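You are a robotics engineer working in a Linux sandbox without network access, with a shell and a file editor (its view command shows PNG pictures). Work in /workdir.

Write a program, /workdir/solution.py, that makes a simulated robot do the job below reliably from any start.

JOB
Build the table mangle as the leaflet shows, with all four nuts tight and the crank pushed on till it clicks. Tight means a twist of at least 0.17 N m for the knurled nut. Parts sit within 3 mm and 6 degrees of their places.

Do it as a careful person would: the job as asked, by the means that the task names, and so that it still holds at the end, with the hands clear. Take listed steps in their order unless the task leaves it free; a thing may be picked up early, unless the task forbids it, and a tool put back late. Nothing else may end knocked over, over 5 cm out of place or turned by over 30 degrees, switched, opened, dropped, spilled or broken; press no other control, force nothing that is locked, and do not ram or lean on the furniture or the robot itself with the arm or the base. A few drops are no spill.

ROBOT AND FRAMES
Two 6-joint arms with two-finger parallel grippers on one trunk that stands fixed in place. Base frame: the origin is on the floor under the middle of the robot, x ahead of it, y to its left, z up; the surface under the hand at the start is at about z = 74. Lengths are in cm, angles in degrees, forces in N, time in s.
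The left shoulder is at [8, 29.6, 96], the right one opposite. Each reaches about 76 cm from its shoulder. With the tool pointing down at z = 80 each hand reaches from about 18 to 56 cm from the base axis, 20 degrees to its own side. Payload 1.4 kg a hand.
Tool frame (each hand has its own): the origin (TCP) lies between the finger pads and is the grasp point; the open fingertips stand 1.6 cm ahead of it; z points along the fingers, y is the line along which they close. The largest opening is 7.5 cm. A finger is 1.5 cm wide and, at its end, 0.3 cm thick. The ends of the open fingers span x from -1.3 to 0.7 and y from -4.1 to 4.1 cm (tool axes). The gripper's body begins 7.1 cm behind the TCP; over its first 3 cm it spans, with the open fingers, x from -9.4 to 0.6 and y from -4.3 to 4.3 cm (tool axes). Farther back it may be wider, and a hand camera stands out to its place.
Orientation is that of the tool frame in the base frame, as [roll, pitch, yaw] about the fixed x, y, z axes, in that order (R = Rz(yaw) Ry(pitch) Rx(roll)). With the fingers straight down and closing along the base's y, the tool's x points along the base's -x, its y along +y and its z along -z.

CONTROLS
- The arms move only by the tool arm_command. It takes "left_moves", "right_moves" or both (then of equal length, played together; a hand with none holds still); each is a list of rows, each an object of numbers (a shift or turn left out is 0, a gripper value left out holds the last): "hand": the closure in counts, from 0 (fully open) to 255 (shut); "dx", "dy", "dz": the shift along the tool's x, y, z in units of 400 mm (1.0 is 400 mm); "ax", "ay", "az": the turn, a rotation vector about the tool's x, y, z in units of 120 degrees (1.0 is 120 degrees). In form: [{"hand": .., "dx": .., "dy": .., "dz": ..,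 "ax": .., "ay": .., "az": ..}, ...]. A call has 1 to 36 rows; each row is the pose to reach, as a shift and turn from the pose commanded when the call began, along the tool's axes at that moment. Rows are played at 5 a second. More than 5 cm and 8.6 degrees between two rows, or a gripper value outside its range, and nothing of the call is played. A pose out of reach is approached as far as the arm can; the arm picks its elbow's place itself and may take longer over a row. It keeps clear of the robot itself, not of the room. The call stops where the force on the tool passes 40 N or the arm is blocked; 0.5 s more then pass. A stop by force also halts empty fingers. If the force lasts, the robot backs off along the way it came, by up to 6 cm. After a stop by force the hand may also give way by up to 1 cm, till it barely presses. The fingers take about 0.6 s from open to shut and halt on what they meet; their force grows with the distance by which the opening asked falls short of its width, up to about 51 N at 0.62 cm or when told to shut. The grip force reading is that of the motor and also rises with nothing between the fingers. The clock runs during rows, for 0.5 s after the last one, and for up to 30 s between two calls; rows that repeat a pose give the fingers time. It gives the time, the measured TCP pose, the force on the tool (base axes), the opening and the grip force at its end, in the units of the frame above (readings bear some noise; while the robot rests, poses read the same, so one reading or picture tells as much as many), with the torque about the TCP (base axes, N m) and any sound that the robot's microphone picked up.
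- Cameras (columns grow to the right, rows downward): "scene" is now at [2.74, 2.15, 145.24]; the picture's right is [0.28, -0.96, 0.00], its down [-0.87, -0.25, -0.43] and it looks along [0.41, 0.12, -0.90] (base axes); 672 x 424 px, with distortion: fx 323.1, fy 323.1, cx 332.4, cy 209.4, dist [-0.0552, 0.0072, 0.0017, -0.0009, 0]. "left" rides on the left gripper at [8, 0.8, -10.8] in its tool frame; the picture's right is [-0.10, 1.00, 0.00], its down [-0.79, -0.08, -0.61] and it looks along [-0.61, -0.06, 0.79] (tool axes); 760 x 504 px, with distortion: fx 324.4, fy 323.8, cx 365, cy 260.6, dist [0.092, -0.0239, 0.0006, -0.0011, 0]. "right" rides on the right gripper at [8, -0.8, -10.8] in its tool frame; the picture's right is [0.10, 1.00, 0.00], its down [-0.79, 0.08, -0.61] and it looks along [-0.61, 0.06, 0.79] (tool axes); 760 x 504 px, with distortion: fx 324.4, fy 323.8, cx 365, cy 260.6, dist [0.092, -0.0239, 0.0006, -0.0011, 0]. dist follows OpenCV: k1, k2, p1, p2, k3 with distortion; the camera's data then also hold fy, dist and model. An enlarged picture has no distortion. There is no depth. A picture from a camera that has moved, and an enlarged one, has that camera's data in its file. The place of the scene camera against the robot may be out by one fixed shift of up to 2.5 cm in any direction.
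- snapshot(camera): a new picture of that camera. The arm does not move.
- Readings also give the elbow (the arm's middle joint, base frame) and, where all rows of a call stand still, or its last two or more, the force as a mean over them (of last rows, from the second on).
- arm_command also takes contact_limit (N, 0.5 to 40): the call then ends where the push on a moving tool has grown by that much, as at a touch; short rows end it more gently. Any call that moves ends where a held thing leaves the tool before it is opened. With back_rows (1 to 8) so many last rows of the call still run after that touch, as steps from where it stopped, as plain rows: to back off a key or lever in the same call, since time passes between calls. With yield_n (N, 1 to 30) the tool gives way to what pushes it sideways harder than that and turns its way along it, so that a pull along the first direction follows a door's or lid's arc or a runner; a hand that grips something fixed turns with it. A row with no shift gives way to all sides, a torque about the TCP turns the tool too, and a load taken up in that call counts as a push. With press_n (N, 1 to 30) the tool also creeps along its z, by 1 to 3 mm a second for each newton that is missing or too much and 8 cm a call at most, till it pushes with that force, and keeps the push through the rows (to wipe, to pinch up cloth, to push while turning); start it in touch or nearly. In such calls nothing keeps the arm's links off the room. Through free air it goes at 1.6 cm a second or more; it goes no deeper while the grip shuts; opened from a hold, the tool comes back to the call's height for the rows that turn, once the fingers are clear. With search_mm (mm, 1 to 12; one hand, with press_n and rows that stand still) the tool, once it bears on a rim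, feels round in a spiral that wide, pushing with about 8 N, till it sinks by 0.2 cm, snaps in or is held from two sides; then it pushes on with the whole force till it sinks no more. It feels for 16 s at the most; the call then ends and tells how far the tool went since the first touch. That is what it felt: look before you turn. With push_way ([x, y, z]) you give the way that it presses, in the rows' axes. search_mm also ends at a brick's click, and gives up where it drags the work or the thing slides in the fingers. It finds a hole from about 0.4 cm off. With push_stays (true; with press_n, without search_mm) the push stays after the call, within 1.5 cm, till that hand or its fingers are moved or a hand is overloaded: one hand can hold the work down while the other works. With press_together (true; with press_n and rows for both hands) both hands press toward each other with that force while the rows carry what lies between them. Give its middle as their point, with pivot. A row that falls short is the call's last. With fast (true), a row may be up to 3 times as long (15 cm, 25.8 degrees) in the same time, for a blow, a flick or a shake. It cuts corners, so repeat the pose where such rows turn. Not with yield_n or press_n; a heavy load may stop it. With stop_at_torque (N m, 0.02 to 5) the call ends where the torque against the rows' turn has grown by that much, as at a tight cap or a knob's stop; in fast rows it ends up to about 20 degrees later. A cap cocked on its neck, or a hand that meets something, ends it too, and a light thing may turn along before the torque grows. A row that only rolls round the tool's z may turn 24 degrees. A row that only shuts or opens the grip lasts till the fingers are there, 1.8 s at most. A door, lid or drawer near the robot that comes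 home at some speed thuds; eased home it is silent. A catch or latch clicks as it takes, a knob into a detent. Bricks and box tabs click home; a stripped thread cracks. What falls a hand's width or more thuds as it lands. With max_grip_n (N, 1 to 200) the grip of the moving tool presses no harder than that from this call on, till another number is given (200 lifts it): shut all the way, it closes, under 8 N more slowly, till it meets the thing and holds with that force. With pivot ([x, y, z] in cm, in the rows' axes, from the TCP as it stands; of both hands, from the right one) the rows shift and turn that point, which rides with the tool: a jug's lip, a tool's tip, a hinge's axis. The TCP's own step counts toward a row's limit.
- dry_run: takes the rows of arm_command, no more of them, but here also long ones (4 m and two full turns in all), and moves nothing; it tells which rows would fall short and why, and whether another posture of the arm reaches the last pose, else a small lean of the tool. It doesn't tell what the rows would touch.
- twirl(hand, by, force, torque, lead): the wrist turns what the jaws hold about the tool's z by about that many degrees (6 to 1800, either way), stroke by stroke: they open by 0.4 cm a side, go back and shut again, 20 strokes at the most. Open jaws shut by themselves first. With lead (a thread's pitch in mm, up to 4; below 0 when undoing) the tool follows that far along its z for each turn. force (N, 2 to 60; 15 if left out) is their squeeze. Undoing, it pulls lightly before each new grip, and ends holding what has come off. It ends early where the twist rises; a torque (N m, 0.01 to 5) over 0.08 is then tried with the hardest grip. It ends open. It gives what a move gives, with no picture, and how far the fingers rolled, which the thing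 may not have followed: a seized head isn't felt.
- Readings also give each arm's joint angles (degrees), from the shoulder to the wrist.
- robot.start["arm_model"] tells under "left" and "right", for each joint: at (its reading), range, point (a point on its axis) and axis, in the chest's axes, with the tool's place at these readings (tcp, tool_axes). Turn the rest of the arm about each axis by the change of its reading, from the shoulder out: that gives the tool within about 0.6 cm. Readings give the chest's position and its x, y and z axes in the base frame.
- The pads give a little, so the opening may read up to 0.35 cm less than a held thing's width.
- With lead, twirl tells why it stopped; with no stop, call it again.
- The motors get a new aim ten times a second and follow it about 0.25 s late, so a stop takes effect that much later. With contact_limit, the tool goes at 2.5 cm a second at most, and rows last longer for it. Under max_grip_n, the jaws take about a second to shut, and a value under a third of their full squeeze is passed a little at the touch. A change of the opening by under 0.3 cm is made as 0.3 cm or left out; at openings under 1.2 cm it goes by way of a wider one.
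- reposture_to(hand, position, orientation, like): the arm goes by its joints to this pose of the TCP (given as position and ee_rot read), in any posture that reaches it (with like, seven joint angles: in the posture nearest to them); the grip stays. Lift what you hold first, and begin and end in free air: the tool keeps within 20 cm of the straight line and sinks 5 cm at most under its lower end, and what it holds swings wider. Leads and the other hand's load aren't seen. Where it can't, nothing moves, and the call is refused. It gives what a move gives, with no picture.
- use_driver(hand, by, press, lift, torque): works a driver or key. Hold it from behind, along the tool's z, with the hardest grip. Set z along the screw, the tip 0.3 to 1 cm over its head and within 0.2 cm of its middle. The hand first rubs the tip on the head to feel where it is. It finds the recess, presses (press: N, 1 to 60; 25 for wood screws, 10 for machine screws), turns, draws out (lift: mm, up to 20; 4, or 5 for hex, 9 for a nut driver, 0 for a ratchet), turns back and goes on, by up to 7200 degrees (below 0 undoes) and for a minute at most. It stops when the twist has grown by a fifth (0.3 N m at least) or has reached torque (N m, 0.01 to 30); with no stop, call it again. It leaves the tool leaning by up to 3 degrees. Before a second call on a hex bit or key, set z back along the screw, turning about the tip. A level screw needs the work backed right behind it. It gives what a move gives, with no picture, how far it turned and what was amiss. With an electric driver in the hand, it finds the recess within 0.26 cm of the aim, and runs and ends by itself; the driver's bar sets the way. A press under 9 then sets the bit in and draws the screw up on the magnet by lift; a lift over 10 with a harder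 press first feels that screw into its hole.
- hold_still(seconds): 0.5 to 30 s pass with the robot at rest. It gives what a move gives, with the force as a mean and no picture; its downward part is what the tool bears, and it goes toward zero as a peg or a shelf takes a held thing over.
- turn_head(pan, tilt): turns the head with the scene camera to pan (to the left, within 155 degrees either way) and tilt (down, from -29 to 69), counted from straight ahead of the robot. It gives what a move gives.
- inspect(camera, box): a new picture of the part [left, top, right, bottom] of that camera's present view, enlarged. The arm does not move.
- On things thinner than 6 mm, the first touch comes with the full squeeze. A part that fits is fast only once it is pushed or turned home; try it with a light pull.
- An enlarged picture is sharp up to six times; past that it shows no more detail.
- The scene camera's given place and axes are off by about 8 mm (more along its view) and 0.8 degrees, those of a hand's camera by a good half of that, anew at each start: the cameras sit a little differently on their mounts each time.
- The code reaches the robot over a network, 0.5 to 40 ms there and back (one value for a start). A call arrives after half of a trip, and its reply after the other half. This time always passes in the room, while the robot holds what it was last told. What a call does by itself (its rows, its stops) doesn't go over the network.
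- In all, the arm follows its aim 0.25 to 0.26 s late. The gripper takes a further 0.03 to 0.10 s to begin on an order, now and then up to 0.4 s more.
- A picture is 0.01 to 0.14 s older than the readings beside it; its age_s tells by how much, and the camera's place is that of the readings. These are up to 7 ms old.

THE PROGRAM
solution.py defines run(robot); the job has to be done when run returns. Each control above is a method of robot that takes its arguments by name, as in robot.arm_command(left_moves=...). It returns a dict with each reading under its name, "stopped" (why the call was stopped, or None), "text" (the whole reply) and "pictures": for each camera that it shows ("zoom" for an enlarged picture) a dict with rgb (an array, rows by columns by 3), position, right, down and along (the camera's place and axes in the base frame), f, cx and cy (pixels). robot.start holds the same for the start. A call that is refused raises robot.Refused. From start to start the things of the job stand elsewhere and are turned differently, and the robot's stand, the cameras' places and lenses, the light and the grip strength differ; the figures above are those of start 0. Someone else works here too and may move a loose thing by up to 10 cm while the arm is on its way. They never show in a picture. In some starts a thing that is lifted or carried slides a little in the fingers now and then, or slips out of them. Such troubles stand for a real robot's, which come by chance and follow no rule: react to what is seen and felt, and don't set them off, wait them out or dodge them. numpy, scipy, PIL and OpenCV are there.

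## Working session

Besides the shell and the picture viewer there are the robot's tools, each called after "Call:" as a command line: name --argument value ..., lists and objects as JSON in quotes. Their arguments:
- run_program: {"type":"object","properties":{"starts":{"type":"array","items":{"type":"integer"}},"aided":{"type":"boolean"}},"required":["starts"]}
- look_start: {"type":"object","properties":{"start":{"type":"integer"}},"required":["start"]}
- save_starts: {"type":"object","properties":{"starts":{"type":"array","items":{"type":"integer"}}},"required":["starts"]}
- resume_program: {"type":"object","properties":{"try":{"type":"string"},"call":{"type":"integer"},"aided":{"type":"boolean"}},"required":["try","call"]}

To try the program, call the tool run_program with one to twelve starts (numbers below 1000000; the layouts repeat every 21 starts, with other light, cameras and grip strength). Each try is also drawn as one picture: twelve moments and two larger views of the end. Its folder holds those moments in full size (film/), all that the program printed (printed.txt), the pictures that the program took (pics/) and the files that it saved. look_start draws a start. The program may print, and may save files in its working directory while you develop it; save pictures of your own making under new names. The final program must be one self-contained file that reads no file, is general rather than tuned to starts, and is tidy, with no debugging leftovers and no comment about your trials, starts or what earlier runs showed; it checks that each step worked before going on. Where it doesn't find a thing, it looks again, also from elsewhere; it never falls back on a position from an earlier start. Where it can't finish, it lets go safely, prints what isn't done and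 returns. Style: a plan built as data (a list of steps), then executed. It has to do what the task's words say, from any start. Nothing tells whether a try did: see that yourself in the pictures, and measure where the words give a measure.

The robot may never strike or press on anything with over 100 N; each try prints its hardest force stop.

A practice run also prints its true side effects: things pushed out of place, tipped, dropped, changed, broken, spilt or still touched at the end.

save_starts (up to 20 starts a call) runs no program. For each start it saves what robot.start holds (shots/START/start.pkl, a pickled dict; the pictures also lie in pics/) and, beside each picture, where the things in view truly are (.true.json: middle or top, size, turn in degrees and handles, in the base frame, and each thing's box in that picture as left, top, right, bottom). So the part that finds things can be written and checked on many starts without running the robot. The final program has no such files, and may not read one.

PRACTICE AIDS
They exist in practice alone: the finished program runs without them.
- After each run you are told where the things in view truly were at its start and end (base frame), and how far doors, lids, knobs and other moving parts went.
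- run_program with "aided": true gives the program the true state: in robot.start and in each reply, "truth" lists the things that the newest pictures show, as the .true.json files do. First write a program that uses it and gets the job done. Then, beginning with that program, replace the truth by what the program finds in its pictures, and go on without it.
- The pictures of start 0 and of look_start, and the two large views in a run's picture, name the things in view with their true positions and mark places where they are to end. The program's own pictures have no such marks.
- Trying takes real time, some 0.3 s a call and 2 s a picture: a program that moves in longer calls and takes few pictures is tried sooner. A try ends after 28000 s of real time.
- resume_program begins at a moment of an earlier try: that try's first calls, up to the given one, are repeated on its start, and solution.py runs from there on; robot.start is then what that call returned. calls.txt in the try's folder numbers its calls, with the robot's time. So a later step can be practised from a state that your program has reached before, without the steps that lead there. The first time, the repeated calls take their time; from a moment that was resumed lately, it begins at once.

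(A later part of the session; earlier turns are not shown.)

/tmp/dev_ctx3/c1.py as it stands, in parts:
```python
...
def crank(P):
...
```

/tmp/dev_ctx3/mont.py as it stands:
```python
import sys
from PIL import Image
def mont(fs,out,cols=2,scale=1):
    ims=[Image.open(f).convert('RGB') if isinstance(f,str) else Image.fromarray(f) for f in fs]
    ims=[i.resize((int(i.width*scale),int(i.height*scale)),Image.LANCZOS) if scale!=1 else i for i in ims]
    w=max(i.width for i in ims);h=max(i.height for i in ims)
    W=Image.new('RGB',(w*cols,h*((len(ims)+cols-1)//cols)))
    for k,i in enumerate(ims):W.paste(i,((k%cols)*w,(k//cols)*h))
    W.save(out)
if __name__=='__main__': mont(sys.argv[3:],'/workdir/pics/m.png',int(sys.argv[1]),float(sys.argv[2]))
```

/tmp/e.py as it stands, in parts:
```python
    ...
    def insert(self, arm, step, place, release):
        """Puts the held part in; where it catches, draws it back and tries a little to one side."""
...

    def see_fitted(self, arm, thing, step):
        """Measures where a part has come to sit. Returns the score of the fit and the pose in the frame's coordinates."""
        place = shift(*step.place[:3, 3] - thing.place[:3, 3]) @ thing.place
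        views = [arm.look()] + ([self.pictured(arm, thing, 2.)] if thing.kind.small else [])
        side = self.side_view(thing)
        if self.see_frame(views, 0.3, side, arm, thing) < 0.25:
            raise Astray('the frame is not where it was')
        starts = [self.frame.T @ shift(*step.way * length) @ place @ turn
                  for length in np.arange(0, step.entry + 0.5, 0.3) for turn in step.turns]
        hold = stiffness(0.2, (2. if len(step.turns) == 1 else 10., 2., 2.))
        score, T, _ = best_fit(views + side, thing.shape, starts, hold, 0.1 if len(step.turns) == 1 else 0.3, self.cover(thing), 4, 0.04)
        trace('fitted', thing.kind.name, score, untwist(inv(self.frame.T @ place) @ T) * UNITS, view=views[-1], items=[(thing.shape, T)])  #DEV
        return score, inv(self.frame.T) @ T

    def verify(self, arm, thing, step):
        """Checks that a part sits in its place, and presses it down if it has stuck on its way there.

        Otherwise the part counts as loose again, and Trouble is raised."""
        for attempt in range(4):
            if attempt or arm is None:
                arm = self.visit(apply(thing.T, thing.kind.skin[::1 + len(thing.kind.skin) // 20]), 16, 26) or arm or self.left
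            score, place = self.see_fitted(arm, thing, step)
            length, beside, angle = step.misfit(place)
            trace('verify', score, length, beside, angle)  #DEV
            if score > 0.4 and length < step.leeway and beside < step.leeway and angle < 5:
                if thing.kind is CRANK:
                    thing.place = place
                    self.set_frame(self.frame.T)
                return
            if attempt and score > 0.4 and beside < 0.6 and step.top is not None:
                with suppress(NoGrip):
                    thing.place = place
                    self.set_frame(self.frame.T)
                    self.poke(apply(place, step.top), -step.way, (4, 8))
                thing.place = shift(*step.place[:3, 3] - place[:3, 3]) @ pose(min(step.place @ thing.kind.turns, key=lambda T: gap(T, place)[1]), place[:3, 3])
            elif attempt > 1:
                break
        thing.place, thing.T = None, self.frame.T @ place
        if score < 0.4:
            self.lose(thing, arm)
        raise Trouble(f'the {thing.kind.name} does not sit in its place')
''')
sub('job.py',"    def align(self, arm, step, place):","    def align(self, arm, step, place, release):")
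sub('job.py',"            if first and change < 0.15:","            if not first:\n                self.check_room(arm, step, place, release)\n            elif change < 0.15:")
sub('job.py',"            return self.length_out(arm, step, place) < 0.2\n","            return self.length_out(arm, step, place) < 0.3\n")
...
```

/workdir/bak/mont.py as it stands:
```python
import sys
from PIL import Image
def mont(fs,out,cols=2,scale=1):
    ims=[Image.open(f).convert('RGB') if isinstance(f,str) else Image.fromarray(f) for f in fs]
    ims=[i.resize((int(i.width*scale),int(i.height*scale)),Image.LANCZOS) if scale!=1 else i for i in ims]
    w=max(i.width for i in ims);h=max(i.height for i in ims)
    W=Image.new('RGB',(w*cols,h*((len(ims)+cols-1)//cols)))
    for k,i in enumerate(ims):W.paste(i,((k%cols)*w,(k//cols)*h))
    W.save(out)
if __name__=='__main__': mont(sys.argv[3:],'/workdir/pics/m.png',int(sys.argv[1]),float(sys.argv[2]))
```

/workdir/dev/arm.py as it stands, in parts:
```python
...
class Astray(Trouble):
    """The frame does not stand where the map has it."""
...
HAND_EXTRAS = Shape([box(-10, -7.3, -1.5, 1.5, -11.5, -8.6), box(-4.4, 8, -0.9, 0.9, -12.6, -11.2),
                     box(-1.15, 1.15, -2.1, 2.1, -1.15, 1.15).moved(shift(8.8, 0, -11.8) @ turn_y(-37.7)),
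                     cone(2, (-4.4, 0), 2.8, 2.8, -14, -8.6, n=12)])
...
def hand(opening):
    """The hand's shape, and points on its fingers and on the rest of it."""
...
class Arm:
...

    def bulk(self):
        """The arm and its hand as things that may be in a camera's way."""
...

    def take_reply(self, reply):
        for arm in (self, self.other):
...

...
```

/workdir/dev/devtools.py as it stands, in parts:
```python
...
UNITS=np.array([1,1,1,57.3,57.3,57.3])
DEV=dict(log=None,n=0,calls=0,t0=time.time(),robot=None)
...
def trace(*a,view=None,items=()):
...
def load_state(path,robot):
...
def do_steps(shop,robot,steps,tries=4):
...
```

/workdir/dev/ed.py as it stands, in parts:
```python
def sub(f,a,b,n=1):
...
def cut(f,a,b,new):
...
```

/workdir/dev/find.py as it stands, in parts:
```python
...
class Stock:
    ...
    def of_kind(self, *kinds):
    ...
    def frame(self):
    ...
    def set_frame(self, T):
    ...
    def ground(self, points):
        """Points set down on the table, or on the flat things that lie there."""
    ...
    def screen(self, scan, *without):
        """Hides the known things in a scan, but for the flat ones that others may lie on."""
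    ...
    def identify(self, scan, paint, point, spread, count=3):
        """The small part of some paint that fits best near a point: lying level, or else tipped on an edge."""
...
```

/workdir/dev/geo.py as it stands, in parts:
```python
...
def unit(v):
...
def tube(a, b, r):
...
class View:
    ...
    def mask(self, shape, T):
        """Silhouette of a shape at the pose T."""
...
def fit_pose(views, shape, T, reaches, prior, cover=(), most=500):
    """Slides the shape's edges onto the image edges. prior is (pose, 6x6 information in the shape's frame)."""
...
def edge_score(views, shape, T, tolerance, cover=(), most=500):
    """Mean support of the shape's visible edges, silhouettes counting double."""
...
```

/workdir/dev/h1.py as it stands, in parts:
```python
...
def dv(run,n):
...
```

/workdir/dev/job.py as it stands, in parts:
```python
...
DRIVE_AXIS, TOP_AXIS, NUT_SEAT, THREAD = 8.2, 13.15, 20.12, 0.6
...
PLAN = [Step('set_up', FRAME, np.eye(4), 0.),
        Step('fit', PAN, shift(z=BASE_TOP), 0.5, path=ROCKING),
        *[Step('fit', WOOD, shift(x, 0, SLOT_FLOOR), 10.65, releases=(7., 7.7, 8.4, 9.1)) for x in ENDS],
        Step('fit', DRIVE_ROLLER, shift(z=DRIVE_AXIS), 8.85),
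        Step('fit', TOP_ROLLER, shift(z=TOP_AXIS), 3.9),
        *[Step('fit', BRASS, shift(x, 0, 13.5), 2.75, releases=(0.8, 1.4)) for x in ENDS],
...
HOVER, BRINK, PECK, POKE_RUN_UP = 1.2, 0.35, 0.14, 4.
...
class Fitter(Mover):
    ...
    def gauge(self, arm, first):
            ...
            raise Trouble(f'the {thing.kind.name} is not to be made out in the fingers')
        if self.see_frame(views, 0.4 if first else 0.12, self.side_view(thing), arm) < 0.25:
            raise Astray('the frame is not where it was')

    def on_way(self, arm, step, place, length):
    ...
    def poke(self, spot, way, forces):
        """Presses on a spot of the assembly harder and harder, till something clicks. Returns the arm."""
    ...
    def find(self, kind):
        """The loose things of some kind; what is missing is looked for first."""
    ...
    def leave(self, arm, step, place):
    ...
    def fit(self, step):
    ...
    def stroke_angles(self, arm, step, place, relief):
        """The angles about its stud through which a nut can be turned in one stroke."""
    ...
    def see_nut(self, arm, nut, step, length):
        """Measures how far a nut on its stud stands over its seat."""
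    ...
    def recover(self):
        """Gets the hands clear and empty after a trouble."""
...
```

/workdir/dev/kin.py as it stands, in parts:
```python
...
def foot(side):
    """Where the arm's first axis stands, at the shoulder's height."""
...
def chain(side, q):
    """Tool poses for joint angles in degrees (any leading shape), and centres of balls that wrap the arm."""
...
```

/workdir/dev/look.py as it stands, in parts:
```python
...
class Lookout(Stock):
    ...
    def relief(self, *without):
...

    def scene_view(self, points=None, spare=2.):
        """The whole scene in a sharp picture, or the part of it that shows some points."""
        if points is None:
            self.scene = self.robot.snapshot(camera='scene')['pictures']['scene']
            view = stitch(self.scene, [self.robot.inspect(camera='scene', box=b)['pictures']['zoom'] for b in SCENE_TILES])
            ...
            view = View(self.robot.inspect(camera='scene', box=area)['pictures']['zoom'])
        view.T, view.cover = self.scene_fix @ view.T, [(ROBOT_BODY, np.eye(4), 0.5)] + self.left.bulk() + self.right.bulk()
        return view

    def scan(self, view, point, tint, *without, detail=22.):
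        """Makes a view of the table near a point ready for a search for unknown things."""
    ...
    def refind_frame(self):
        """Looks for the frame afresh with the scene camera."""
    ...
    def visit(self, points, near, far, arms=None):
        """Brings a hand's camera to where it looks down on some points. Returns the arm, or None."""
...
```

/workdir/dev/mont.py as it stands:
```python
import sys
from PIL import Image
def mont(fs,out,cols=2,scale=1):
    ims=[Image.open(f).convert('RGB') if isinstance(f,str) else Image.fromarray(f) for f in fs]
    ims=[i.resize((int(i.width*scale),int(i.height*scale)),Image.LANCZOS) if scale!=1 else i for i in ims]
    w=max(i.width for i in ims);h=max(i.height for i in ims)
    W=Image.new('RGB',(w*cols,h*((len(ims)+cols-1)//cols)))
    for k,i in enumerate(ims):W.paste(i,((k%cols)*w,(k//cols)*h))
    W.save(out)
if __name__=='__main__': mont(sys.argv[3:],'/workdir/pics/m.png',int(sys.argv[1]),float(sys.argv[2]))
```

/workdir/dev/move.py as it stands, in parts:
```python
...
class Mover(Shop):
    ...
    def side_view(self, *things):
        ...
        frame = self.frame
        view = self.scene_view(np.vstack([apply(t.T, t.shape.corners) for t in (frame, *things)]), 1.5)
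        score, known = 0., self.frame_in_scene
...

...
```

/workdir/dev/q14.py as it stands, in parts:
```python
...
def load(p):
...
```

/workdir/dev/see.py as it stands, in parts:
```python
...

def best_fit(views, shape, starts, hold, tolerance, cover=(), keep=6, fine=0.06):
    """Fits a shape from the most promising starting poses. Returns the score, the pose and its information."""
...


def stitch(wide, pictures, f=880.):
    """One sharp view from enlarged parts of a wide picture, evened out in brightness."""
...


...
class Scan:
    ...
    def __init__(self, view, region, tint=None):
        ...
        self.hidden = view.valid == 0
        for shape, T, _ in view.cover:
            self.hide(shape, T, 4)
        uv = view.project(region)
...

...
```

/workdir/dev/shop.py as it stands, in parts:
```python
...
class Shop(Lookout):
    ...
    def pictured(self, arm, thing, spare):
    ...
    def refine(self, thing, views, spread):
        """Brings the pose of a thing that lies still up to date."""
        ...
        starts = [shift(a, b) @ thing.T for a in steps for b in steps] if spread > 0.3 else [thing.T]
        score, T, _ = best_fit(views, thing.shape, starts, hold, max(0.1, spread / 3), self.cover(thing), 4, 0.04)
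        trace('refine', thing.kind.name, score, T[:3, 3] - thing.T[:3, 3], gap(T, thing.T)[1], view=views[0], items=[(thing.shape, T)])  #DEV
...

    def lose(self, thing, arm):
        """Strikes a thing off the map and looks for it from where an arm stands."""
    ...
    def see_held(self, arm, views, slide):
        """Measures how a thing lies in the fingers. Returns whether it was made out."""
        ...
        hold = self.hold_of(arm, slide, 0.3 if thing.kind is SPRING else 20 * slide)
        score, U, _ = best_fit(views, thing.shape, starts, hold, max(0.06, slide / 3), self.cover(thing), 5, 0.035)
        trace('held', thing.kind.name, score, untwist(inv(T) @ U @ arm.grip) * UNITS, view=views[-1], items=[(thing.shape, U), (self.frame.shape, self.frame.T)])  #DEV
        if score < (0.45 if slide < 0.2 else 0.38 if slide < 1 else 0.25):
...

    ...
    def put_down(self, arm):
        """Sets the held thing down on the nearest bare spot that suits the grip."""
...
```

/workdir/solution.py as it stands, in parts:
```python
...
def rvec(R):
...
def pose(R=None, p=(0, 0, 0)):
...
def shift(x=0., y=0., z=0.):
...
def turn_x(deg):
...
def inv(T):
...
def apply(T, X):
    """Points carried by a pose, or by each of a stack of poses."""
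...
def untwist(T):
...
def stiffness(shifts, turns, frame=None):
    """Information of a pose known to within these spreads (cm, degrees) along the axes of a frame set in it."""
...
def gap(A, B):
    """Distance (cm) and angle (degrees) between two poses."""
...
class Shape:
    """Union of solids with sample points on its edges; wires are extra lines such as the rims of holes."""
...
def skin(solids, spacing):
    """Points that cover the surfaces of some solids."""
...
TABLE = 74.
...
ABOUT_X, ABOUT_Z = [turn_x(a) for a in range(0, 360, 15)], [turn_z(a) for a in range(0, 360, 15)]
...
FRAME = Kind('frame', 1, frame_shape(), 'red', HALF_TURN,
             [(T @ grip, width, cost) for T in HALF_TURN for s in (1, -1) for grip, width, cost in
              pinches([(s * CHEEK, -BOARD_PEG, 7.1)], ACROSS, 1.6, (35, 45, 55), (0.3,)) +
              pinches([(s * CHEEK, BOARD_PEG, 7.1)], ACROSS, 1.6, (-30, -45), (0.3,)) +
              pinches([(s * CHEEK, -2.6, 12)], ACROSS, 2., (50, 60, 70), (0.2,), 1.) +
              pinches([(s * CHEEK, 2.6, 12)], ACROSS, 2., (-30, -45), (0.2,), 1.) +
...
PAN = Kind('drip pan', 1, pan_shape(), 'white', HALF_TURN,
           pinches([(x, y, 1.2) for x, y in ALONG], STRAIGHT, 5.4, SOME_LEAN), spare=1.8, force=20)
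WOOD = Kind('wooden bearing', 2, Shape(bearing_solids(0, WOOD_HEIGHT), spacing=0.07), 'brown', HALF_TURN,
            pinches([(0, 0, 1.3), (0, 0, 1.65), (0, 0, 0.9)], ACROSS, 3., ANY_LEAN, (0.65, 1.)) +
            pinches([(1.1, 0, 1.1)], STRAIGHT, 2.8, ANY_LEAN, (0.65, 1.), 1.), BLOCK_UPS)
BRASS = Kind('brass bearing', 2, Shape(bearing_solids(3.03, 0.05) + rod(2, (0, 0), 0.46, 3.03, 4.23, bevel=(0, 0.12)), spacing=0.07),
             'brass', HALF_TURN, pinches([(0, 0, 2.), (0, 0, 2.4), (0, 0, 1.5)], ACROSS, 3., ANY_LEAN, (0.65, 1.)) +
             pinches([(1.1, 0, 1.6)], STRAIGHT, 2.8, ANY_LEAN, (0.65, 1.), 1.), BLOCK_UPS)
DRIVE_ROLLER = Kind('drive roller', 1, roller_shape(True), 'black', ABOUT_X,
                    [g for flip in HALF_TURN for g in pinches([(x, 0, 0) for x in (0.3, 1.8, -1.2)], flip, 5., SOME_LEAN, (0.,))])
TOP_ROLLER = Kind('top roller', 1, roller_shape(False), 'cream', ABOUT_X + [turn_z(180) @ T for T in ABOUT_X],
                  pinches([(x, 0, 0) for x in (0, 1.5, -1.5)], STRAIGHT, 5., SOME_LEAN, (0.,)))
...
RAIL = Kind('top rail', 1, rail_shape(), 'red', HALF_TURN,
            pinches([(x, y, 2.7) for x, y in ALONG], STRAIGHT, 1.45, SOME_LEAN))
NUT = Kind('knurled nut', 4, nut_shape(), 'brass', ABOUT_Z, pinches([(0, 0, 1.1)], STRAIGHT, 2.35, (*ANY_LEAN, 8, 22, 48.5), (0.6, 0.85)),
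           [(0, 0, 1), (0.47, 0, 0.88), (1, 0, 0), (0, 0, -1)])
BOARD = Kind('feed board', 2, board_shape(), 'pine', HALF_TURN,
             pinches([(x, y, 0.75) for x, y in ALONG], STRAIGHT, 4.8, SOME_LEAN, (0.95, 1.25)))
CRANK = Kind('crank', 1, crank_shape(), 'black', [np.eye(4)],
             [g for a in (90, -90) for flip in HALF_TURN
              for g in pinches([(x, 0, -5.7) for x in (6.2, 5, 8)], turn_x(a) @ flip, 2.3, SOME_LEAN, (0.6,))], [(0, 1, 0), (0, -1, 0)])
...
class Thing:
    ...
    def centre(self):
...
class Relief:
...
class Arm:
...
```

```bash
cd /workdir/dev; python3 - <<'EOF'
s=open('/tmp/e.py').read()
a=s.index("    def see_fitted(self");b=s.index("''')\nsub('job.py',\"    def align")
s=s[:a]+'''    def see_fitted(self, arm, thing, step):
        """Measures where a part has come to sit. Returns the score of the fit and the pose in the frame's coordinates."""
        views = [arm.look()] + ([self.pictured(arm, thing, 2.)] if thing.kind.small else [])
        side = self.side_view(thing)
        if self.see_frame(views, 0.3, side, arm, thing) < 0.25:
            raise Astray('the frame is not where it was')
        starts = [self.frame.T @ shift(*step.way * length) @ step.home(thing.place) @ turn
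                  for length in np.arange(0, step.entry + 0.5, 0.3) for turn in step.turns]
        hold = stiffness(0.2, (2. if len(step.turns) == 1 else 10., 2., 2.))
        score, T, _ = best_fit(views + side, thing.shape, starts, hold, 0.1 if len(step.turns) == 1 else 0.3, self.cover(thing), 4, 0.04)
        trace('fitted', thing.kind.name, score, untwist(inv(self.frame.T @ step.home(inv(self.frame.T) @ T)) @ T) * UNITS, view=views[-1], items=[(thing.shape, T)])  #DEV
        return score, inv(self.frame.T) @ T

    def assign(self, thing, place):
        thing.place, thing.T = place, self.frame.T @ place

    def look_at(self, thing):
        """Brings a hand's camera to where it has a good view of a fitted part. Returns the arm."""
        return self.visit(apply(thing.T, thing.kind.skin[::1 + len(thing.kind.skin) // 20]), 16, 26) or self.left

    def verify(self, arm, thing, step):
        """Checks that a part sits in its place, and presses it down if it has stuck on its way there.

        Otherwise the part counts as loose again, and Trouble is raised."""
        for attempt in range(3):
            arm = arm if arm and not attempt else self.look_at(thing)
            score, place = self.see_fitted(arm, thing, step)
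            trace('verify', score, step.misfit(place))  #DEV
            if score > 0.4 and np.less(step.misfit(place), step.leeway).all():
                self.assign(thing, place if thing.kind is CRANK else step.home(place))
                return
            if attempt == 1 and score > 0.4 and thing.kind in PRESSED:
                self.assign(thing, place)
                top = np.r_[apply(place, thing.shape.centre)[:2], apply(place, thing.shape.corners)[:, 2].max()]
                with suppress(NoGrip):
                    self.poke(top, -step.way, (4, 8))
        thing.place, thing.T = None, self.frame.T @ place
        if score < 0.4:
            self.lose(thing, arm)
        raise Trouble(f'the {thing.kind.name} does not sit in its place')

'''+s[b:]
s+='''
sub('job.py',"raise Trouble('no hand gets to where","raise NoGrip('no hand gets to where")
sub('job.py',"""path=(), turns=(np.eye(4),)):
        self.action, self.kind, self.place, self.entry, self.way = action, kind, place, entry, np.array(way, float)
        self.releases, self.spare, self.path, self.turns = releases, spare, path, turns
""","""path=(), turns=(np.eye(4),),
                 leeway=(0.6, 0.5, 5.)):
        self.action, self.kind, self.place, self.entry, self.way = action, kind, place, entry, np.array(way, float)
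        self.releases, self.spare, self.path, self.turns, self.leeway = releases, spare, path, turns, leeway

    def home(self, place):
        \\"\\"\\"The part's right place, in the turn that is nearest to some pose.\\"\\"\\"
        T = min((self.place @ free @ same for free in self.turns for same in self.kind.turns), key=lambda T: gap(T, place)[1])
        return T @ turn_x(math.degrees(rvec(inv(T) @ place)[0])) if len(self.turns) > 1 else T

    def misfit(self, place):
        \\"\\"\\"How far a pose stands out along the way in, lies beside it, and is tilted.\\"\\"\\"
        home = self.home(place)
        shifts = apply(place, self.kind.shape.corners) - apply(home, self.kind.shape.corners)
        return (shifts @ self.way).max(), np.linalg.norm(np.cross(shifts.mean(0), self.way)), gap(place, home)[1]
""")
sub('job.py',"shift(x, 0, 16.5), 1.2, spare=0.8)","shift(x, 0, 16.5), 1.2, spare=0.8, leeway=(0.7, 0.6, 10.))")
sub('job.py',"0.7, releases=(0.1,)),","0.7, releases=(0.1,), leeway=(0.55, 0.3, 8.)),")
sub('job.py',"releases=(0.5,), turns=ABOUT_X),","releases=(0.5,), turns=ABOUT_X, leeway=(1.7, 0.5, 8.)),")
sub('job.py',"HOVER, BRINK,","PRESSED = (WOOD, BRASS, DRIVE_ROLLER, TOP_ROLLER, RAIL, BOARD)\\nHOVER, BRINK,")
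cut('job.py',"    def leave(self, arm","    def stroke_angles(",\'\'\'    def fit(self, step):
        """Fetches a part, puts it in its place, lets go and checks how it sits."""
        arm, thing = None, self.fitted(step)
        if thing is None:
            things = self.find(step.kind)
            stations = self.stations(step, self.relief(*things))
            arm, station, T = self.fetch(things, list(stations))
            thing, place = arm.held, shift(*-step.way * stations[station]) @ inv(self.frame.T) @ T
            self.insert(arm, step, place, stations[station])
            arm.open(arm.width + step.spare)
            arm.held = None
            self.assign(thing, place)
            arm.move(raised(arm.aim, 3), 1.)
        self.verify(arm, thing, step)

    def fitted(self, step):
        """The part that has been put in the place of a step, or None."""
        placed = [t for t in self.of_kind(step.kind) if t.place is not None]
        return next((t for t in placed if np.linalg.norm((t.place - step.place)[:2, 3]) < 2.5), None)

    def fitted_before(self, step):
        """The part that the step before has fitted; that step is done again if the part has come loose."""
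        if self.fitted(step) is None:
            self.fit(PLAN[PLAN.index(step) - 1])
        return self.fitted(step)

\'\'\')
sub('job.py',"        nut = self.fitted(step)\\n","        nut = self.fitted_before(step)\\n")
sub('job.py',"        crank = self.fitted(step)\\n","        crank = self.fitted_before(step)\\n")
sub('job.py',"self.see_fitted(self.visit(apply(crank.T, CRANK.skin[::9]), 20, 30) or arm, crank, step)","self.see_fitted(self.look_at(crank), crank, step)")
sub('job.py',"        return loose\\n","        return [t for t in loose if self.in_frame(t)] or loose\\n")
sub('job.py',"""        self.see_frame(views, 0.25)
        starts = [self.frame.T @ shift(z=length + dz)""","""        side = self.side_view(nut) if careful else []
        self.see_frame(views + [arm.look()] if careful else views, 0.3 if careful else 0.1, side, arm)
        views += side
        starts = [self.frame.T @ shift(z=length + dz)""")
sub('job.py',"def see_nut(self, arm, nut, step, length):","def see_nut(self, arm, nut, step, length, careful=False):")
sub('job.py',"""            raise Trouble('the nut is not to be made out on its stud')
        nut.place = shift(z=max(length, 0)) @ step.place
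        self.set_frame(self.frame.T)
""","""            arm.move(raised(arm.aim, 3), 1.)
            self.verify(None, nut, PLAN[PLAN.index(step) - 1])
            raise Trouble('the nut is not to be made out on its stud')
        self.assign(nut, shift(z=max(length, 0)) @ step.place)
""")
sub('job.py',"opening)\\n        length = self.see_nut(arm, nut, step, length)","opening)\\n        length = self.see_nut(arm, nut, step, (nut.place - step.place)[2, 3], True)")
sub('job.py',"angles, length, opening = self.stroke_angles(arm, step, place, relief), step.entry, arm.width","angles, opening = self.stroke_angles(arm, step, place, relief), arm.width")
sub('job.py',"for length in np.arange(0, step.entry + 0.5, 0.3) for turn","for length in np.arange(-THREAD * (thing.kind is NUT), step.entry + 0.5, 0.3) for turn")
sub('job.py',"    def recover(self):","    def recover(self, trouble):")
sub('job.py',"                self.put_down(arm)\\n","                self.put_down(arm)\\n        if isinstance(trouble, Astray):\\n            self.refind_frame()\\n")
cut('job.py',"        for attempt in range(tries):","    def prepare",\'\'\'        last = None
        for _ in range(tries):
            try:
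                if last:
                    self.recover(last)
                return action(*arguments)
            except Trouble as trouble:
                trace('TROUBLE', trouble)  #DEV
                last = trouble
        raise last

\'\'\')
sub('devtools.py',"try: shop.recover()","try: shop.recover(e)")
sub('find.py',"    def cover(self, thing):",\'\'\'    def in_frame(self, thing):
        """Whether a loose thing has come to lie in or on the frame."""
        return (np.abs(apply(inv(self.frame.T), thing.centre)[:2]) < (15, 7.5)).all() or thing.centre[2] > TABLE + 5

    def cover(self, thing):\'\'\')
sub('shop.py',"""        if kind.small:
            found = self.identify(scan, kind.paint, thing.centre, 1., 4)""","""        if self.in_frame(thing):
            if self.refine(thing, [view], 0.6) > 0.35:
                return
        elif kind.small:
            found = self.identify(scan, kind.paint, thing.centre, 1., 4)""")
cut('find.py',"    def screen(self","    def find_large",\'\'\'    def screen(self, scan, *without):
        """Hides the known things in a scan, but for the flat ones that others may lie on."""
        for thing in self.things:
            flat = thing.kind in (BOARD, PEG_BOARD) and thing.place is None or thing.kind is PAN and self.dropped
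            if thing not in without and not flat:
                shape = FRAME_SIDES if thing.kind is FRAME and self.dropped else thing.shape
                scan.hide(shape, thing.T, 0.25 * scan.scale(thing.centre))

\'\'\')
sub('find.py',"self.things, self.outline = [], None","self.things, self.outline, self.dropped = [], None, False")
sub('find.py',"ON_CRADLE = 0.9\\n","ON_CRADLE = 0.9\\nFRAME_SIDES = Shape(FRAME.shape.solids[1:], spacing=5.)\\n")
sub('find.py',"spots = spots[inset(self.outline, spots) > -3]","spots = spots[(inset(self.outline, spots) > -3) & (self.ground(spots)[:, 2] < TABLE + 1.3)]")
sub('shop.py',"        self.last_place = thing.centre\\n","        self.last_place, self.dropped = thing.centre, thing.kind.small and self.in_frame(thing)\\n")
sub('look.py',"(self.relief().under(self.grid, 0.6) < TABLE + 1.3)","(self.relief().under(self.grid, 0.6) < TABLE + 1.3 + 3 * self.dropped)")
sub('devtools.py',"    shop.frame_in_scene=getattr","    shop.dropped=getattr(shop,'dropped',False);shop.frame_in_scene=getattr")
'''
open('/tmp/e.py','w').write(s)
EOF
PYTHONPATH=.:$PYTHONPATH python3 /tmp/e.py && cat > e13.py <<'EOF'
from devtools import *
@guarded
def run(robot):
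    shop=load_state('037_start33/state_0.pkl',robot)
    do_steps(shop,robot,[1,2,3,4,21,22],4)
EOF
python3 build.py e13; python3 -m pyflakes ../solution.py 2>/dev/null | head; ls ../runs | tail -3
```

```text
3121 lines
037_start33
037_start37
038_start33
```

Call:
resume_program --try "037_start33" --call 249 --aided true

```text
start 33: the program ran to its end; ended at 835 s after 194 calls; force stops 0; side effects: none; picture: runs/039_start33/film.png
truly, at the start (base frame, cm): mangle frame middle [54.3, 24.5, 84.7], turned -3.0 degrees; drip pan middle [39.3, 68.5, 75.0], turned 133.0 degrees; drive roller middle [46.9, 42.9, 77.4], turned 97.0 degrees; top roller middle [44.5, 51.4, 77.4], turned -83.0 degrees; wooden bearing middle [22.4, -21.6, 75.8], turned 111.0 degrees; brass bearing middle [47.6, -14.7, 76.1], turned 93.0 degrees; coil spring middle [45.1, 4.4, 75.3], turned -30.0 degrees; feed board middle [39.5, -12.0, 74.6], turned -90.0 degrees; wooden bearing middle [52.7, 8.8, 75.1], turned 6.0 degrees; brass bearing middle [61.0, -12.1, 76.1], turned 100.0 degrees; coil spring middle [29.7, -15.5, 76.2], turned -17.0 degrees; feed board middle [54.0, -13.0, 74.6], turned -91.0 degrees; top rail middle [30.6, 19.3, 75.9], turned -96.0 degrees; knurled nut middle [34.8, -10.1, 75.1], turned 98.0 degrees; knurled nut middle [34.8, -18.9, 74.8], turned -42.0 degrees; knurled nut middle [48.9, -21.2, 74.8], turned 91.0 degrees
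truly, at the end (base frame, cm): mangle frame middle [36.8, 22.7, 84.7], turned 71.0 degrees; drip pan middle [57.7, 26.4, 75.0], turned 91.0 degrees; drive roller middle [46.9, 42.9, 77.4], turned 97.0 degrees; top roller middle [44.5, 51.4, 77.4], turned -83.0 degrees; wooden bearing middle [22.4, -21.6, 75.8], turned 111.0 degrees; brass bearing middle [47.6, -14.7, 76.1], turned 93.0 degrees; coil spring middle [45.1, 4.4, 75.3], turned -30.0 degrees; feed board middle [39.5, -12.0, 74.6], turned -90.0 degrees; wooden bearing middle [52.7, 8.8, 75.1], turned 6.0 degrees; brass bearing middle [61.0, -12.1, 76.1], turned 100.0 degrees; coil spring middle [29.7, -15.5, 76.2], turned -17.0 degrees; feed board middle [54.0, -13.0, 74.6], turned -91.0 degrees; top rail middle [24.9, 68.7, 75.9], turned -90.0 degrees; knurled nut middle [34.8, -10.1, 75.1], turned 98.0 degrees; knurled nut middle [34.8, -18.9, 74.8], turned -42.0 degrees; knurled nut middle [48.9, -21.2, 74.8], turned 91.0 degrees
```

```bash
cd /workdir; W=200 ./L 039_start33 0 2000 'xxx' | head -70
```

```text
c249 STEP 1 fit drip pan
c249 legs drip pan 1 .61 left leans -.01 0 [38.89 67.79 75.00] [36.62 22.57 75.40]
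c253 refine drip pan .44 [.70 .58 -.05] 5.81 #1
c253 confirm drip pan .69
c256 refine drip pan .47 [.06 .02 -.11] .27 #2
c258 gripped drip pan 5.49 17.10 [-.04 .03 .04 -.29 -.20 -.13]
c264 held drip pan .59 [.55 0 -.11 0 -.39 -.02] #3
c265 side .63 [-.10 .37 -.09 -.46 .11 .50]
c265 frame .69 [-.33 .13 .05 -.23 .25 .59] merits [121.12 122.16 125.89 120.35 93.06] #4
c265 sided #5
c265   ERR drip pan [-.43 -.07 -.01] tilt .48 [1]
c265 align drip pan 7.63 .33 [-.04 -.26 7.59 -.05 -.63 -.33] 
c265 room .56
c268 held drip pan .60 [.77 0 -.11 0 -.49 -.01] #6
c269 side .66 [.20 .25 -.23 -.27 -.13 -.06]
c269 frame .75 [.29 -.02 -.07 .18 -.07 -.11] merits [86.74 88.69 86.74 86.36 84.31] #7
c269 sided #8
c269   ERR drip pan [-1.14 .05 0] tilt .51 [0]
c269 align drip pan 1.70 .92 [-.94 .11 1.90 -.04 -.68 .09] 
c269 room -.10
c269 TROUBLE the drip pan lies badly in the fingers
c274 held drip pan .53 [1.23 0 -.04 0 -.08 0] #9
c277 legs drip pan 1 .61 left leans 0 -.18 [59.00 25.00 75.00] [36.74 22.56 75.38]
c280 refine drip pan .63 [.16 1.00 -.04] .43 #10
c280 confirm drip pan .80
c283 refine drip pan .55 [-.08 .01 -.03] .22 #11
c285 gripped drip pan 5.49 16.80 [-.03 .03 .01 .05 -.03 .12]
c290 held drip pan .61 [-.47 0 -.03 -.01 -.68 .01] #12
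c291 side .62 [-.10 .27 -.19 -.43 -.07 .06]
c291 frame .72 [-.13 .05 .07 -.20 .20 -.12] merits [132.90 132.59 132.50 132.92 132.98] #13
c291 sided #14
c291   ERR drip pan [.20 -.06 .09] tilt .94 [1]
c291 align drip pan 7.65 .85 [.60 -.24 7.59 -.01 -1.29 .38] 
c291 room .67
c296 held drip pan .61 [-.93 .01 -.05 -.01 -.72 0] #15
c297 side .66 [.03 .23 -.28 -.29 -.28 .19]
c297 frame .77 [.06 -.08 -.05 .23 -.14 .25] merits [94.45 94.68 94.80 94.78 94.64] #16
c297 sided #17
c297   ERR drip pan [.54 0 .01] tilt 1.72 [2]
c297 align drip pan 1.70 .70 [.41 .28 1.61 -.37 1.43 -.46] 
c297 room -.12
c297 TROUBLE the drip pan lies badly in the fingers
c302 held drip pan .55 [-.93 0 .12 0 .36 .04] #18
c305 legs drip pan 1 .60 left leans 0 -.25 [57.00 27.00 75.00] [36.74 22.63 75.40]
c308 refine drip pan .61 [-.15 -.74 -.06] .25 #19
c308 confirm drip pan .80
c311 refine drip pan .57 [-.01 -.01 -.06] .26 #20
c313 gripped drip pan 5.49 17.00 [-.03 -.02 -.17 .05 0 .23]
c318 held drip pan .59 [-.47 0 .09 -.01 -1.03 .05] #21
c319 side .62 [-.04 .30 -.28 -.62 -.19 -.09]
c319 frame .72 [-.08 .07 .07 -.25 .18 -.23] merits [126.15 125.99 123.91 126.98 127.05] #22
c319 sided #23
c319   ERR drip pan [.30 -.04 .07] tilt 1.79 [1]
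c319 align drip pan 7.59 .85 [.34 -.36 7.67 .13 -2.21 .15] 
c319 room .75
c324 held drip pan .62 [-.80 0 .05 -.01 -1.27 .04] #24
c325 side .65 [.05 .24 -.35 -.34 -.38 .13]
c325 frame .77 [.05 -.08 -.04 .19 -.12 .24] merits [93.29 93.52 93.39 94.70 93.37] #25
c325 sided #26
c325   ERR drip pan [.65 -.03 -.05] tilt 2.08 [2]
c325 align drip pan 1.70 .69 [.27 .06 1.75 -.24 1.75 -.69] 
c325 room .19
c330 held drip pan .54 [-.75 -.01 .12 .12 -.65 .24] #27
c331 side .66 [-.01 .31 -.32 -.58 -.30 -.14]
c331 frame .74 [.04 .03 -.04 .02 -.05 .02] merits [98.06] #28
c331 sided #29
c331   ERR drip pan [.61 -.02 -.03] tilt .23 [0]
c331 align drip pan .85 .11 [-.28 .10 .87 .02 -.03 -.15] 
c333 rocked [.13 .27 .14 .78 .28 -.09] [-3.00 -3.30 14.80]
c334 held drip pan .24 [-.71 -.02 .16 .13 -.42 .16] #30
```

```bash
cd /workdir/dev; rm -f ../pics/m.png; python3 mont.py 2 1 ../runs/039_start33/dbg/006.jpg ../runs/039_start33/dbg/008.jpg ../runs/039_start33/dbg/015.jpg ../runs/039_start33/dbg/017.jpg
```

```text
(no output)
```

View /workdir/pics/m.png

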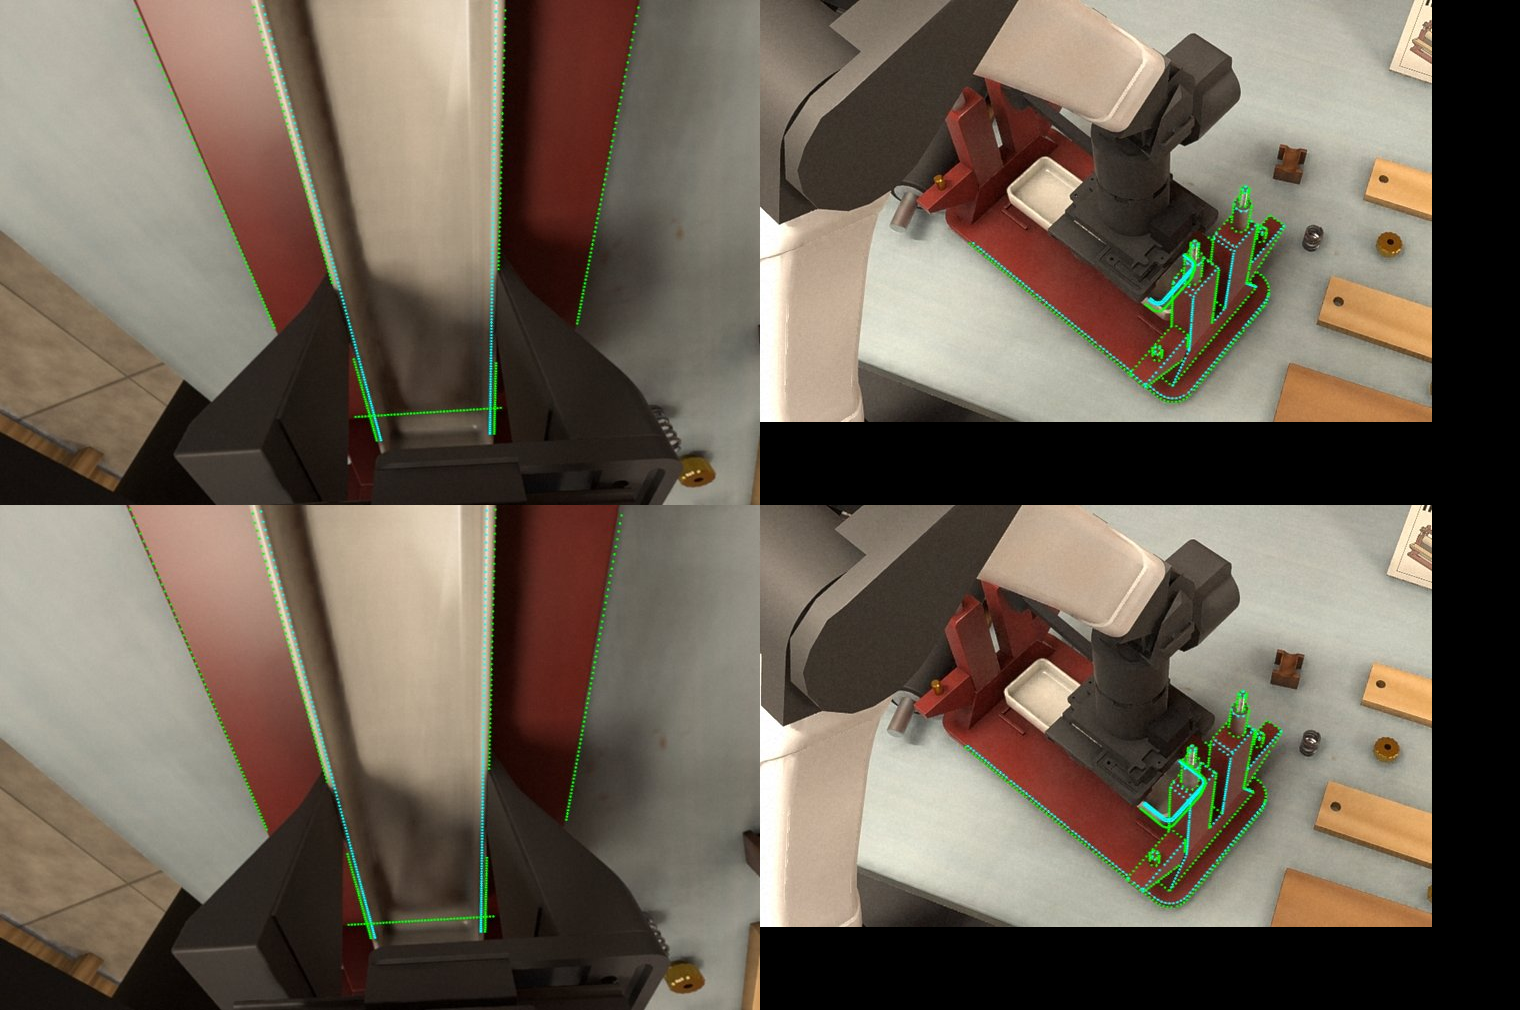

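```bash
cd /workdir/dev; cat > /tmp/e.py <<'EOF'
from ed import *
cut('see.py',"def best_fit(","def stitch(",'''def best_fit(views, shape, starts, hold, tolerance, cover=(), keep=6, fine=0.06, anchor=None):
    """Fits a shape from the most promising starting poses, held to each of them or to one anchor.

    Returns the score, the pose and its information."""
    if len(starts) > keep:
        starts = sorted(starts, key=lambda T: -edge_score(views, shape, T, tolerance, cover, 120))[:keep]
    reaches, priors = np.geomspace(3 * tolerance, 2.5 * fine, 4), [(T if anchor is None else anchor, hold) for T in starts]
    fits = [fit_pose(views, shape, T, reaches, prior, cover, 300)[0] for T, prior in zip(starts, priors)]
    k = int(np.argmax([edge_score(views, shape, T, fine, cover) for T in fits])) if len(fits) > 1 else 0
    T, information = fit_pose(views, shape, fits[k], (2.5 * fine, 1.7 * fine), priors[k], cover, 900)
    return edge_score(views, shape, T, fine, cover), T, information


''')
sub('shop.py',"self.cover(thing), 5, 0.035)\n        trace('held'","self.cover(thing), 5, 0.035, T @ in_hand)\n        trace('held'")
sub('shop.py',"max(0.1, spread / 3), self.cover(thing), 4, 0.04)","max(0.1, spread / 3), self.cover(thing), 4, 0.04, thing.T)")
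cut('arm.py',"    def bulk(self):","    def take_reply",'''    def bulk(self, spare):
        """The arm and its hand as things that may be in a camera's way."""
        T, balls = chain(self.side, self.q)
        joints = [foot(self.side), balls[0], balls[5], balls[1], balls[2], apply(T, (-4.4, 0, -12))]
        links = [tube(a - 2 * unit(b - a), b + 2 * unit(b - a), 3.2) for a, b in [*zip(joints, joints[1:]), (balls[2], balls[3])]]
        return [(Shape(links), np.eye(4), spare), (hand(self.opening)[0], self.T, 0.15), (HAND_EXTRAS, self.T, 0.15)]

''')
sub('look.py',"def scene_view(self, points=None, spare=2.):","def scene_view(self, points=None, spare=2., shade=3.):")
sub('look.py','''the part of it that shows some points."""''','''the part of it that shows some points.

        What lies less than shade from the arms counts as hidden."""''')
sub('look.py',"self.left.bulk() + self.right.bulk()","self.left.bulk(shade) + self.right.bulk(shade)")
sub('move.py',"for t in (frame, *things)]), 1.5)","for t in (frame, *things)]), 1.5, 0.)")
sub('job.py',"""        if self.see_frame(views, 0.4 if first else 0.12, self.side_view(thing), arm) < 0.25:
            raise Astray('the frame is not where it was')
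""","""        side = self.side_view(thing)
        if self.see_frame(views, 0.4 if first else 0.12, side, arm) < 0.25:
            raise Astray('the frame is not where it was')
        if first and side and not thing.kind.small:
            self.see_held(arm, views + side, 0.4)
            self.see_frame(views, 0.12, side, arm)
""")
sub('see.py',"""        for shape, T, _ in view.cover:
            self.hide(shape, T, 4)""","""        for shape, T, grow in view.cover:
            self.hide(shape, T, 4 + (grow > 1) * grow * self.scale(apply(T, shape.centre)))""")
EOF
PYTHONPATH=.:$PYTHONPATH python3 /tmp/e.py; cat > t5.py <<'EOF'
from h1 import *
class R: start={}
shop=load_state('037_start33/state_0.pkl',R);arm=shop.left
out=[]
for run,n in [('039_start33',8),('039_start33',5)]:
    v=dv(run,n);m=pickle.load(open('/workdir/runs/%s/dbg/%03d.pkl'%(run,n-1),'rb'))
    arm.measured=chain('left',arm.joints(m['tool'])[0])[0];arm.reply={'left_width':m['width']}
    img=v.rgb.copy()
    for s,T,g in arm.bulk(0):
        c,_=cv2.findContours(v.mask(s,T),cv2.RETR_LIST,cv2.CHAIN_APPROX_NONE);cv2.drawContours(img,c,-1,(0,255,0),1)
    out.append(img[...,::-1])
cv2.imwrite('../pics/m.png',np.hstack(out))
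EOF
python3 t5.py;  W=200 ../L 039_start33 334 2000 ' (side|refine|sided|held) ' | head -60
```

```text
c335 frame .76 [.02 -.11 -.16 -.12 -.04 .07] merits [92.93] #32
c335   ERR drip pan [.96 .05 -.01] tilt .67 [1]
c335 in? [.52 .44 .49 .79 .05 -.21]
c339 frame .74 [.07 .10 .20 .21 .19 -.06] merits [100.59 100.66 99.16 100.50 101.88] #35
c339   ERR drip pan [.18 .03 .13] tilt .76 [0]
c339 align drip pan 1.70 .95 [-.84 -.01 1.53 -.01 -1.16 .13] 
c339 room .77
c341 rest 0 (0.11 .14)
c346 frame .77 [.02 .02 -.02 .01 -.04 -.18] merits [93.77] #38
c346   ERR drip pan [.39 .02 .01] tilt .39 [1]
c346 align drip pan .85 .09 [-.05 .08 .91 -.05 .03 .06] 
c348 rocked [-.07 .32 .19 .66 .74 -.07] [-3.70 -1.60 12.70]
c350 frame .78 [.01 -.12 -.13 -.14 -.09 .14] merits [90.36] #42
c350   ERR drip pan [-.17 .06 .26] tilt 2.09 [1]
c350 in? [-.48 .49 .76 .84 -2.21 -.28]
c356 rocked [-.47 .32 .31 .87 2.24 .04] [-2.40 -1.90 16.30]
c362 rocked [-.31 .37 .29 .68 1.86 -.50] [-3.70 -3.90 16.80]
c364 frame .83 [-.02 .01 -.05 .02 -.07 .04] merits [87.81] #46
c364   ERR drip pan [-.48 .07 -.01] tilt .65 [1]
c364 in? [-.48 .40 .49 .63 -.51 -.53]
c368 frame .89 [.24 .08 .24 .12 .06 -.27] merits [84.67 85.28 84.44 83.29 84.59] #49
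c368   ERR drip pan [-1.17 .06 .07] tilt 1.93 [0]
c368 align drip pan 1.70 1.15 [-.65 -.09 1.47 .10 -2.18 .08] 
c368 room -.96
c368 TROUBLE the drip pan lies badly in the fingers
c376 legs drip pan 1 1.29 left leans 0 .26 [57.00 27.00 75.00] [36.63 22.30 75.45]
c379 confirm drip pan .81
c384 gripped drip pan 5.49 16.70 [-.05 .04 .04 -.13 -.39 0]
c389 frame .62 [-.24 0 0 -.39 -.49 .16] merits [121.36 121.25 121.27 121.28 121.30] #55
c389   ERR drip pan [-.05 -.01 .04] tilt 1.92 [1]
c389 align drip pan 7.82 .62 [-.32 -.02 7.84 .10 -2.11 -.06] 
c389 room .66
c395 frame .62 [-.09 0 -.06 -.12 .16 .03] merits [123.20 123.24 123.45 123.52 123.81] #58
c395   ERR drip pan [.56 -.01 .06] tilt .62 [1]
c395 align drip pan 1.70 .68 [-.66 -.02 1.86 -.02 .35 .18] 
c395 room .24
c401 frame .63 [-.01 -.02 -.02 -.10 .04 0] merits [123.59] #61
c401   ERR drip pan [.50 -.09 .01] tilt .76 [1]
c401 align drip pan .85 .08 [-.16 0 1.01 .03 .44 -.23] 
c403 rocked [-.27 -.15 .14 -.48 .88 -.25] [-1.40 2.80 13.00]
c405 frame .64 [.06 -.03 -.13 -.16 .06 -.23] merits [122.62] #65
c405   ERR drip pan [.02 -.07 .10] tilt .81 [0]
c405 in? [.32 -.25 .60 -.64 -.78 .10]
c409 frame .66 [.06 .09 .20 .22 -.07 0] merits [129.25 129.18 128.97 128.72 128.83] #68
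c409   ERR drip pan [.44 -.08 .06] tilt .86 [1]
c409 align drip pan 1.70 .54 [-.51 -.04 1.36 .36 .09 .07] 
c409 room .09
c413 frame .63 [-.08 -.02 -.01 -.04 .05 .19] merits [125.80] #71
c413   ERR drip pan [.38 -.07 .07] tilt .44 [0]
c413 align drip pan .85 .14 [-.13 -.05 .77 -.14 -.18 -.30] 
c415 rocked [-.40 -.07 .22 -.65 1.09 -.29] [-1.50 2.90 14.80]
c417 frame .64 [.03 -.07 -.23 -.13 .07 -.18] merits [122.37] #74
c417   ERR drip pan [.42 -.04 -.06] tilt .52 [1]
c417 in? [-.37 -.16 .44 -.78 .59 .01]
c423 rocked [-.10 -.28 .29 -.68 .30 .06] [-.70 3.20 16.20]
c425 frame .65 [.08 0 .02 -.08 -.05 -.08] merits [129.85] #78
c425   ERR drip pan [.37 -.02 .11] tilt .84 [0]
c425 in? [-.13 -.34 .61 -.77 -.81 .03]
c431 rocked [.21 -.11 .40 -.24 -.53 -.34] [.30 5.90 26.10]
c435 frame .63 [.04 .08 .21 .30 -.17 .01] merits [127.64 127.68 127.44 127.77 127.51] #81
```

View /workdir/pics/m.png

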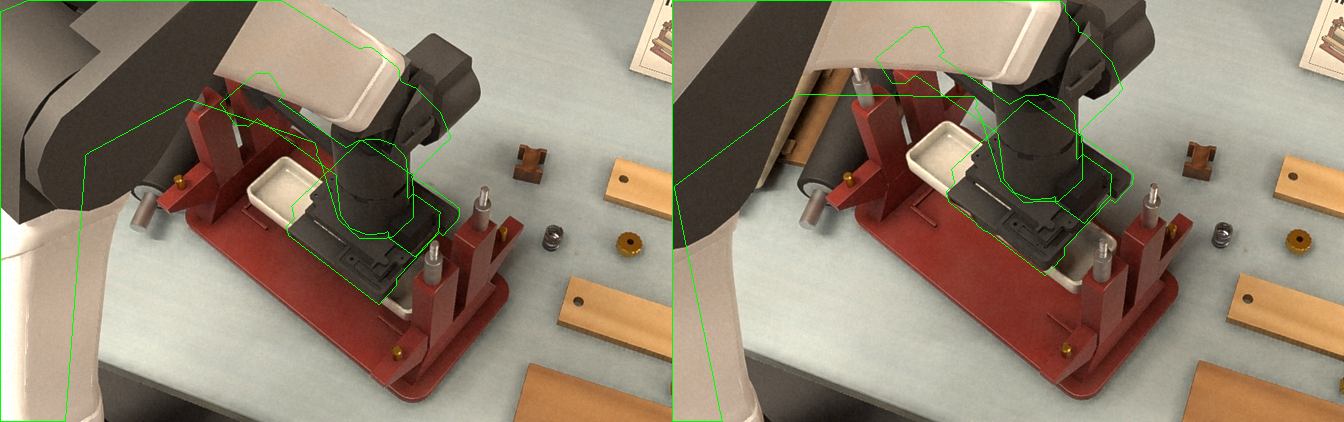

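```bash
cd /workdir/dev; sed -i 's/(balls\[2\], balls\[3\])\]\]/(balls[2], balls[4])]]/' arm.py; python3 build.py e13
```

```text
3128 lines
```

Call:
resume_program --try "037_start33" --call 249 --aided true

```text
start 33: the program ran to its end; ended at 648 s after 95 calls; force stops 0; side effects: none; picture: runs/040_start33/film.png
truly, at the start (base frame, cm): mangle frame middle [54.3, 24.5, 84.7], turned -3.0 degrees; drip pan middle [39.3, 68.5, 75.0], turned 133.0 degrees; drive roller middle [46.9, 42.9, 77.4], turned 97.0 degrees; top roller middle [44.5, 51.4, 77.4], turned -83.0 degrees; wooden bearing middle [22.4, -21.6, 75.8], turned 111.0 degrees; brass bearing middle [47.6, -14.7, 76.1], turned 93.0 degrees; coil spring middle [45.1, 4.4, 75.3], turned -30.0 degrees; feed board middle [39.5, -12.0, 74.6], turned -90.0 degrees; wooden bearing middle [52.7, 8.8, 75.1], turned 6.0 degrees; brass bearing middle [61.0, -12.1, 76.1], turned 100.0 degrees; coil spring middle [29.7, -15.5, 76.2], turned -17.0 degrees; feed board middle [54.0, -13.0, 74.6], turned -91.0 degrees; top rail middle [30.6, 19.3, 75.9], turned -96.0 degrees; knurled nut middle [34.8, -10.1, 75.1], turned 98.0 degrees; knurled nut middle [34.8, -18.9, 74.8], turned -42.0 degrees; knurled nut middle [48.9, -21.2, 74.8], turned 91.0 degrees
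truly, at the end (base frame, cm): mangle frame middle [36.8, 22.7, 84.7], turned 71.0 degrees; drip pan middle [36.7, 22.6, 76.4], turned -109.0 degrees; drive roller middle [46.9, 42.9, 77.4], turned 97.0 degrees; top roller middle [44.5, 51.4, 77.4], turned -83.0 degrees; wooden bearing middle [22.4, -21.6, 75.8], turned 111.0 degrees; brass bearing middle [47.6, -14.7, 76.1], turned 93.0 degrees; coil spring middle [45.1, 4.4, 75.3], turned -30.0 degrees; feed board middle [39.5, -12.0, 74.6], turned -90.0 degrees; wooden bearing middle [32.7, 10.9, 80.7], turned 70.0 degrees; brass bearing middle [61.0, -12.1, 76.1], turned 100.0 degrees; feed board middle [54.0, -13.0, 74.6], turned -91.0 degrees; top rail middle [24.9, 68.7, 75.9], turned -90.0 degrees; knurled nut middle [34.8, -18.9, 74.8], turned -42.0 degrees; knurled nut middle [48.9, -21.2, 74.8], turned 91.0 degrees; knurled nut middle [47.1, -2.6, 74.8], turned 110.0 degrees; crank middle [56.6, 63.1, 75.3], turned -92.0 degrees
```

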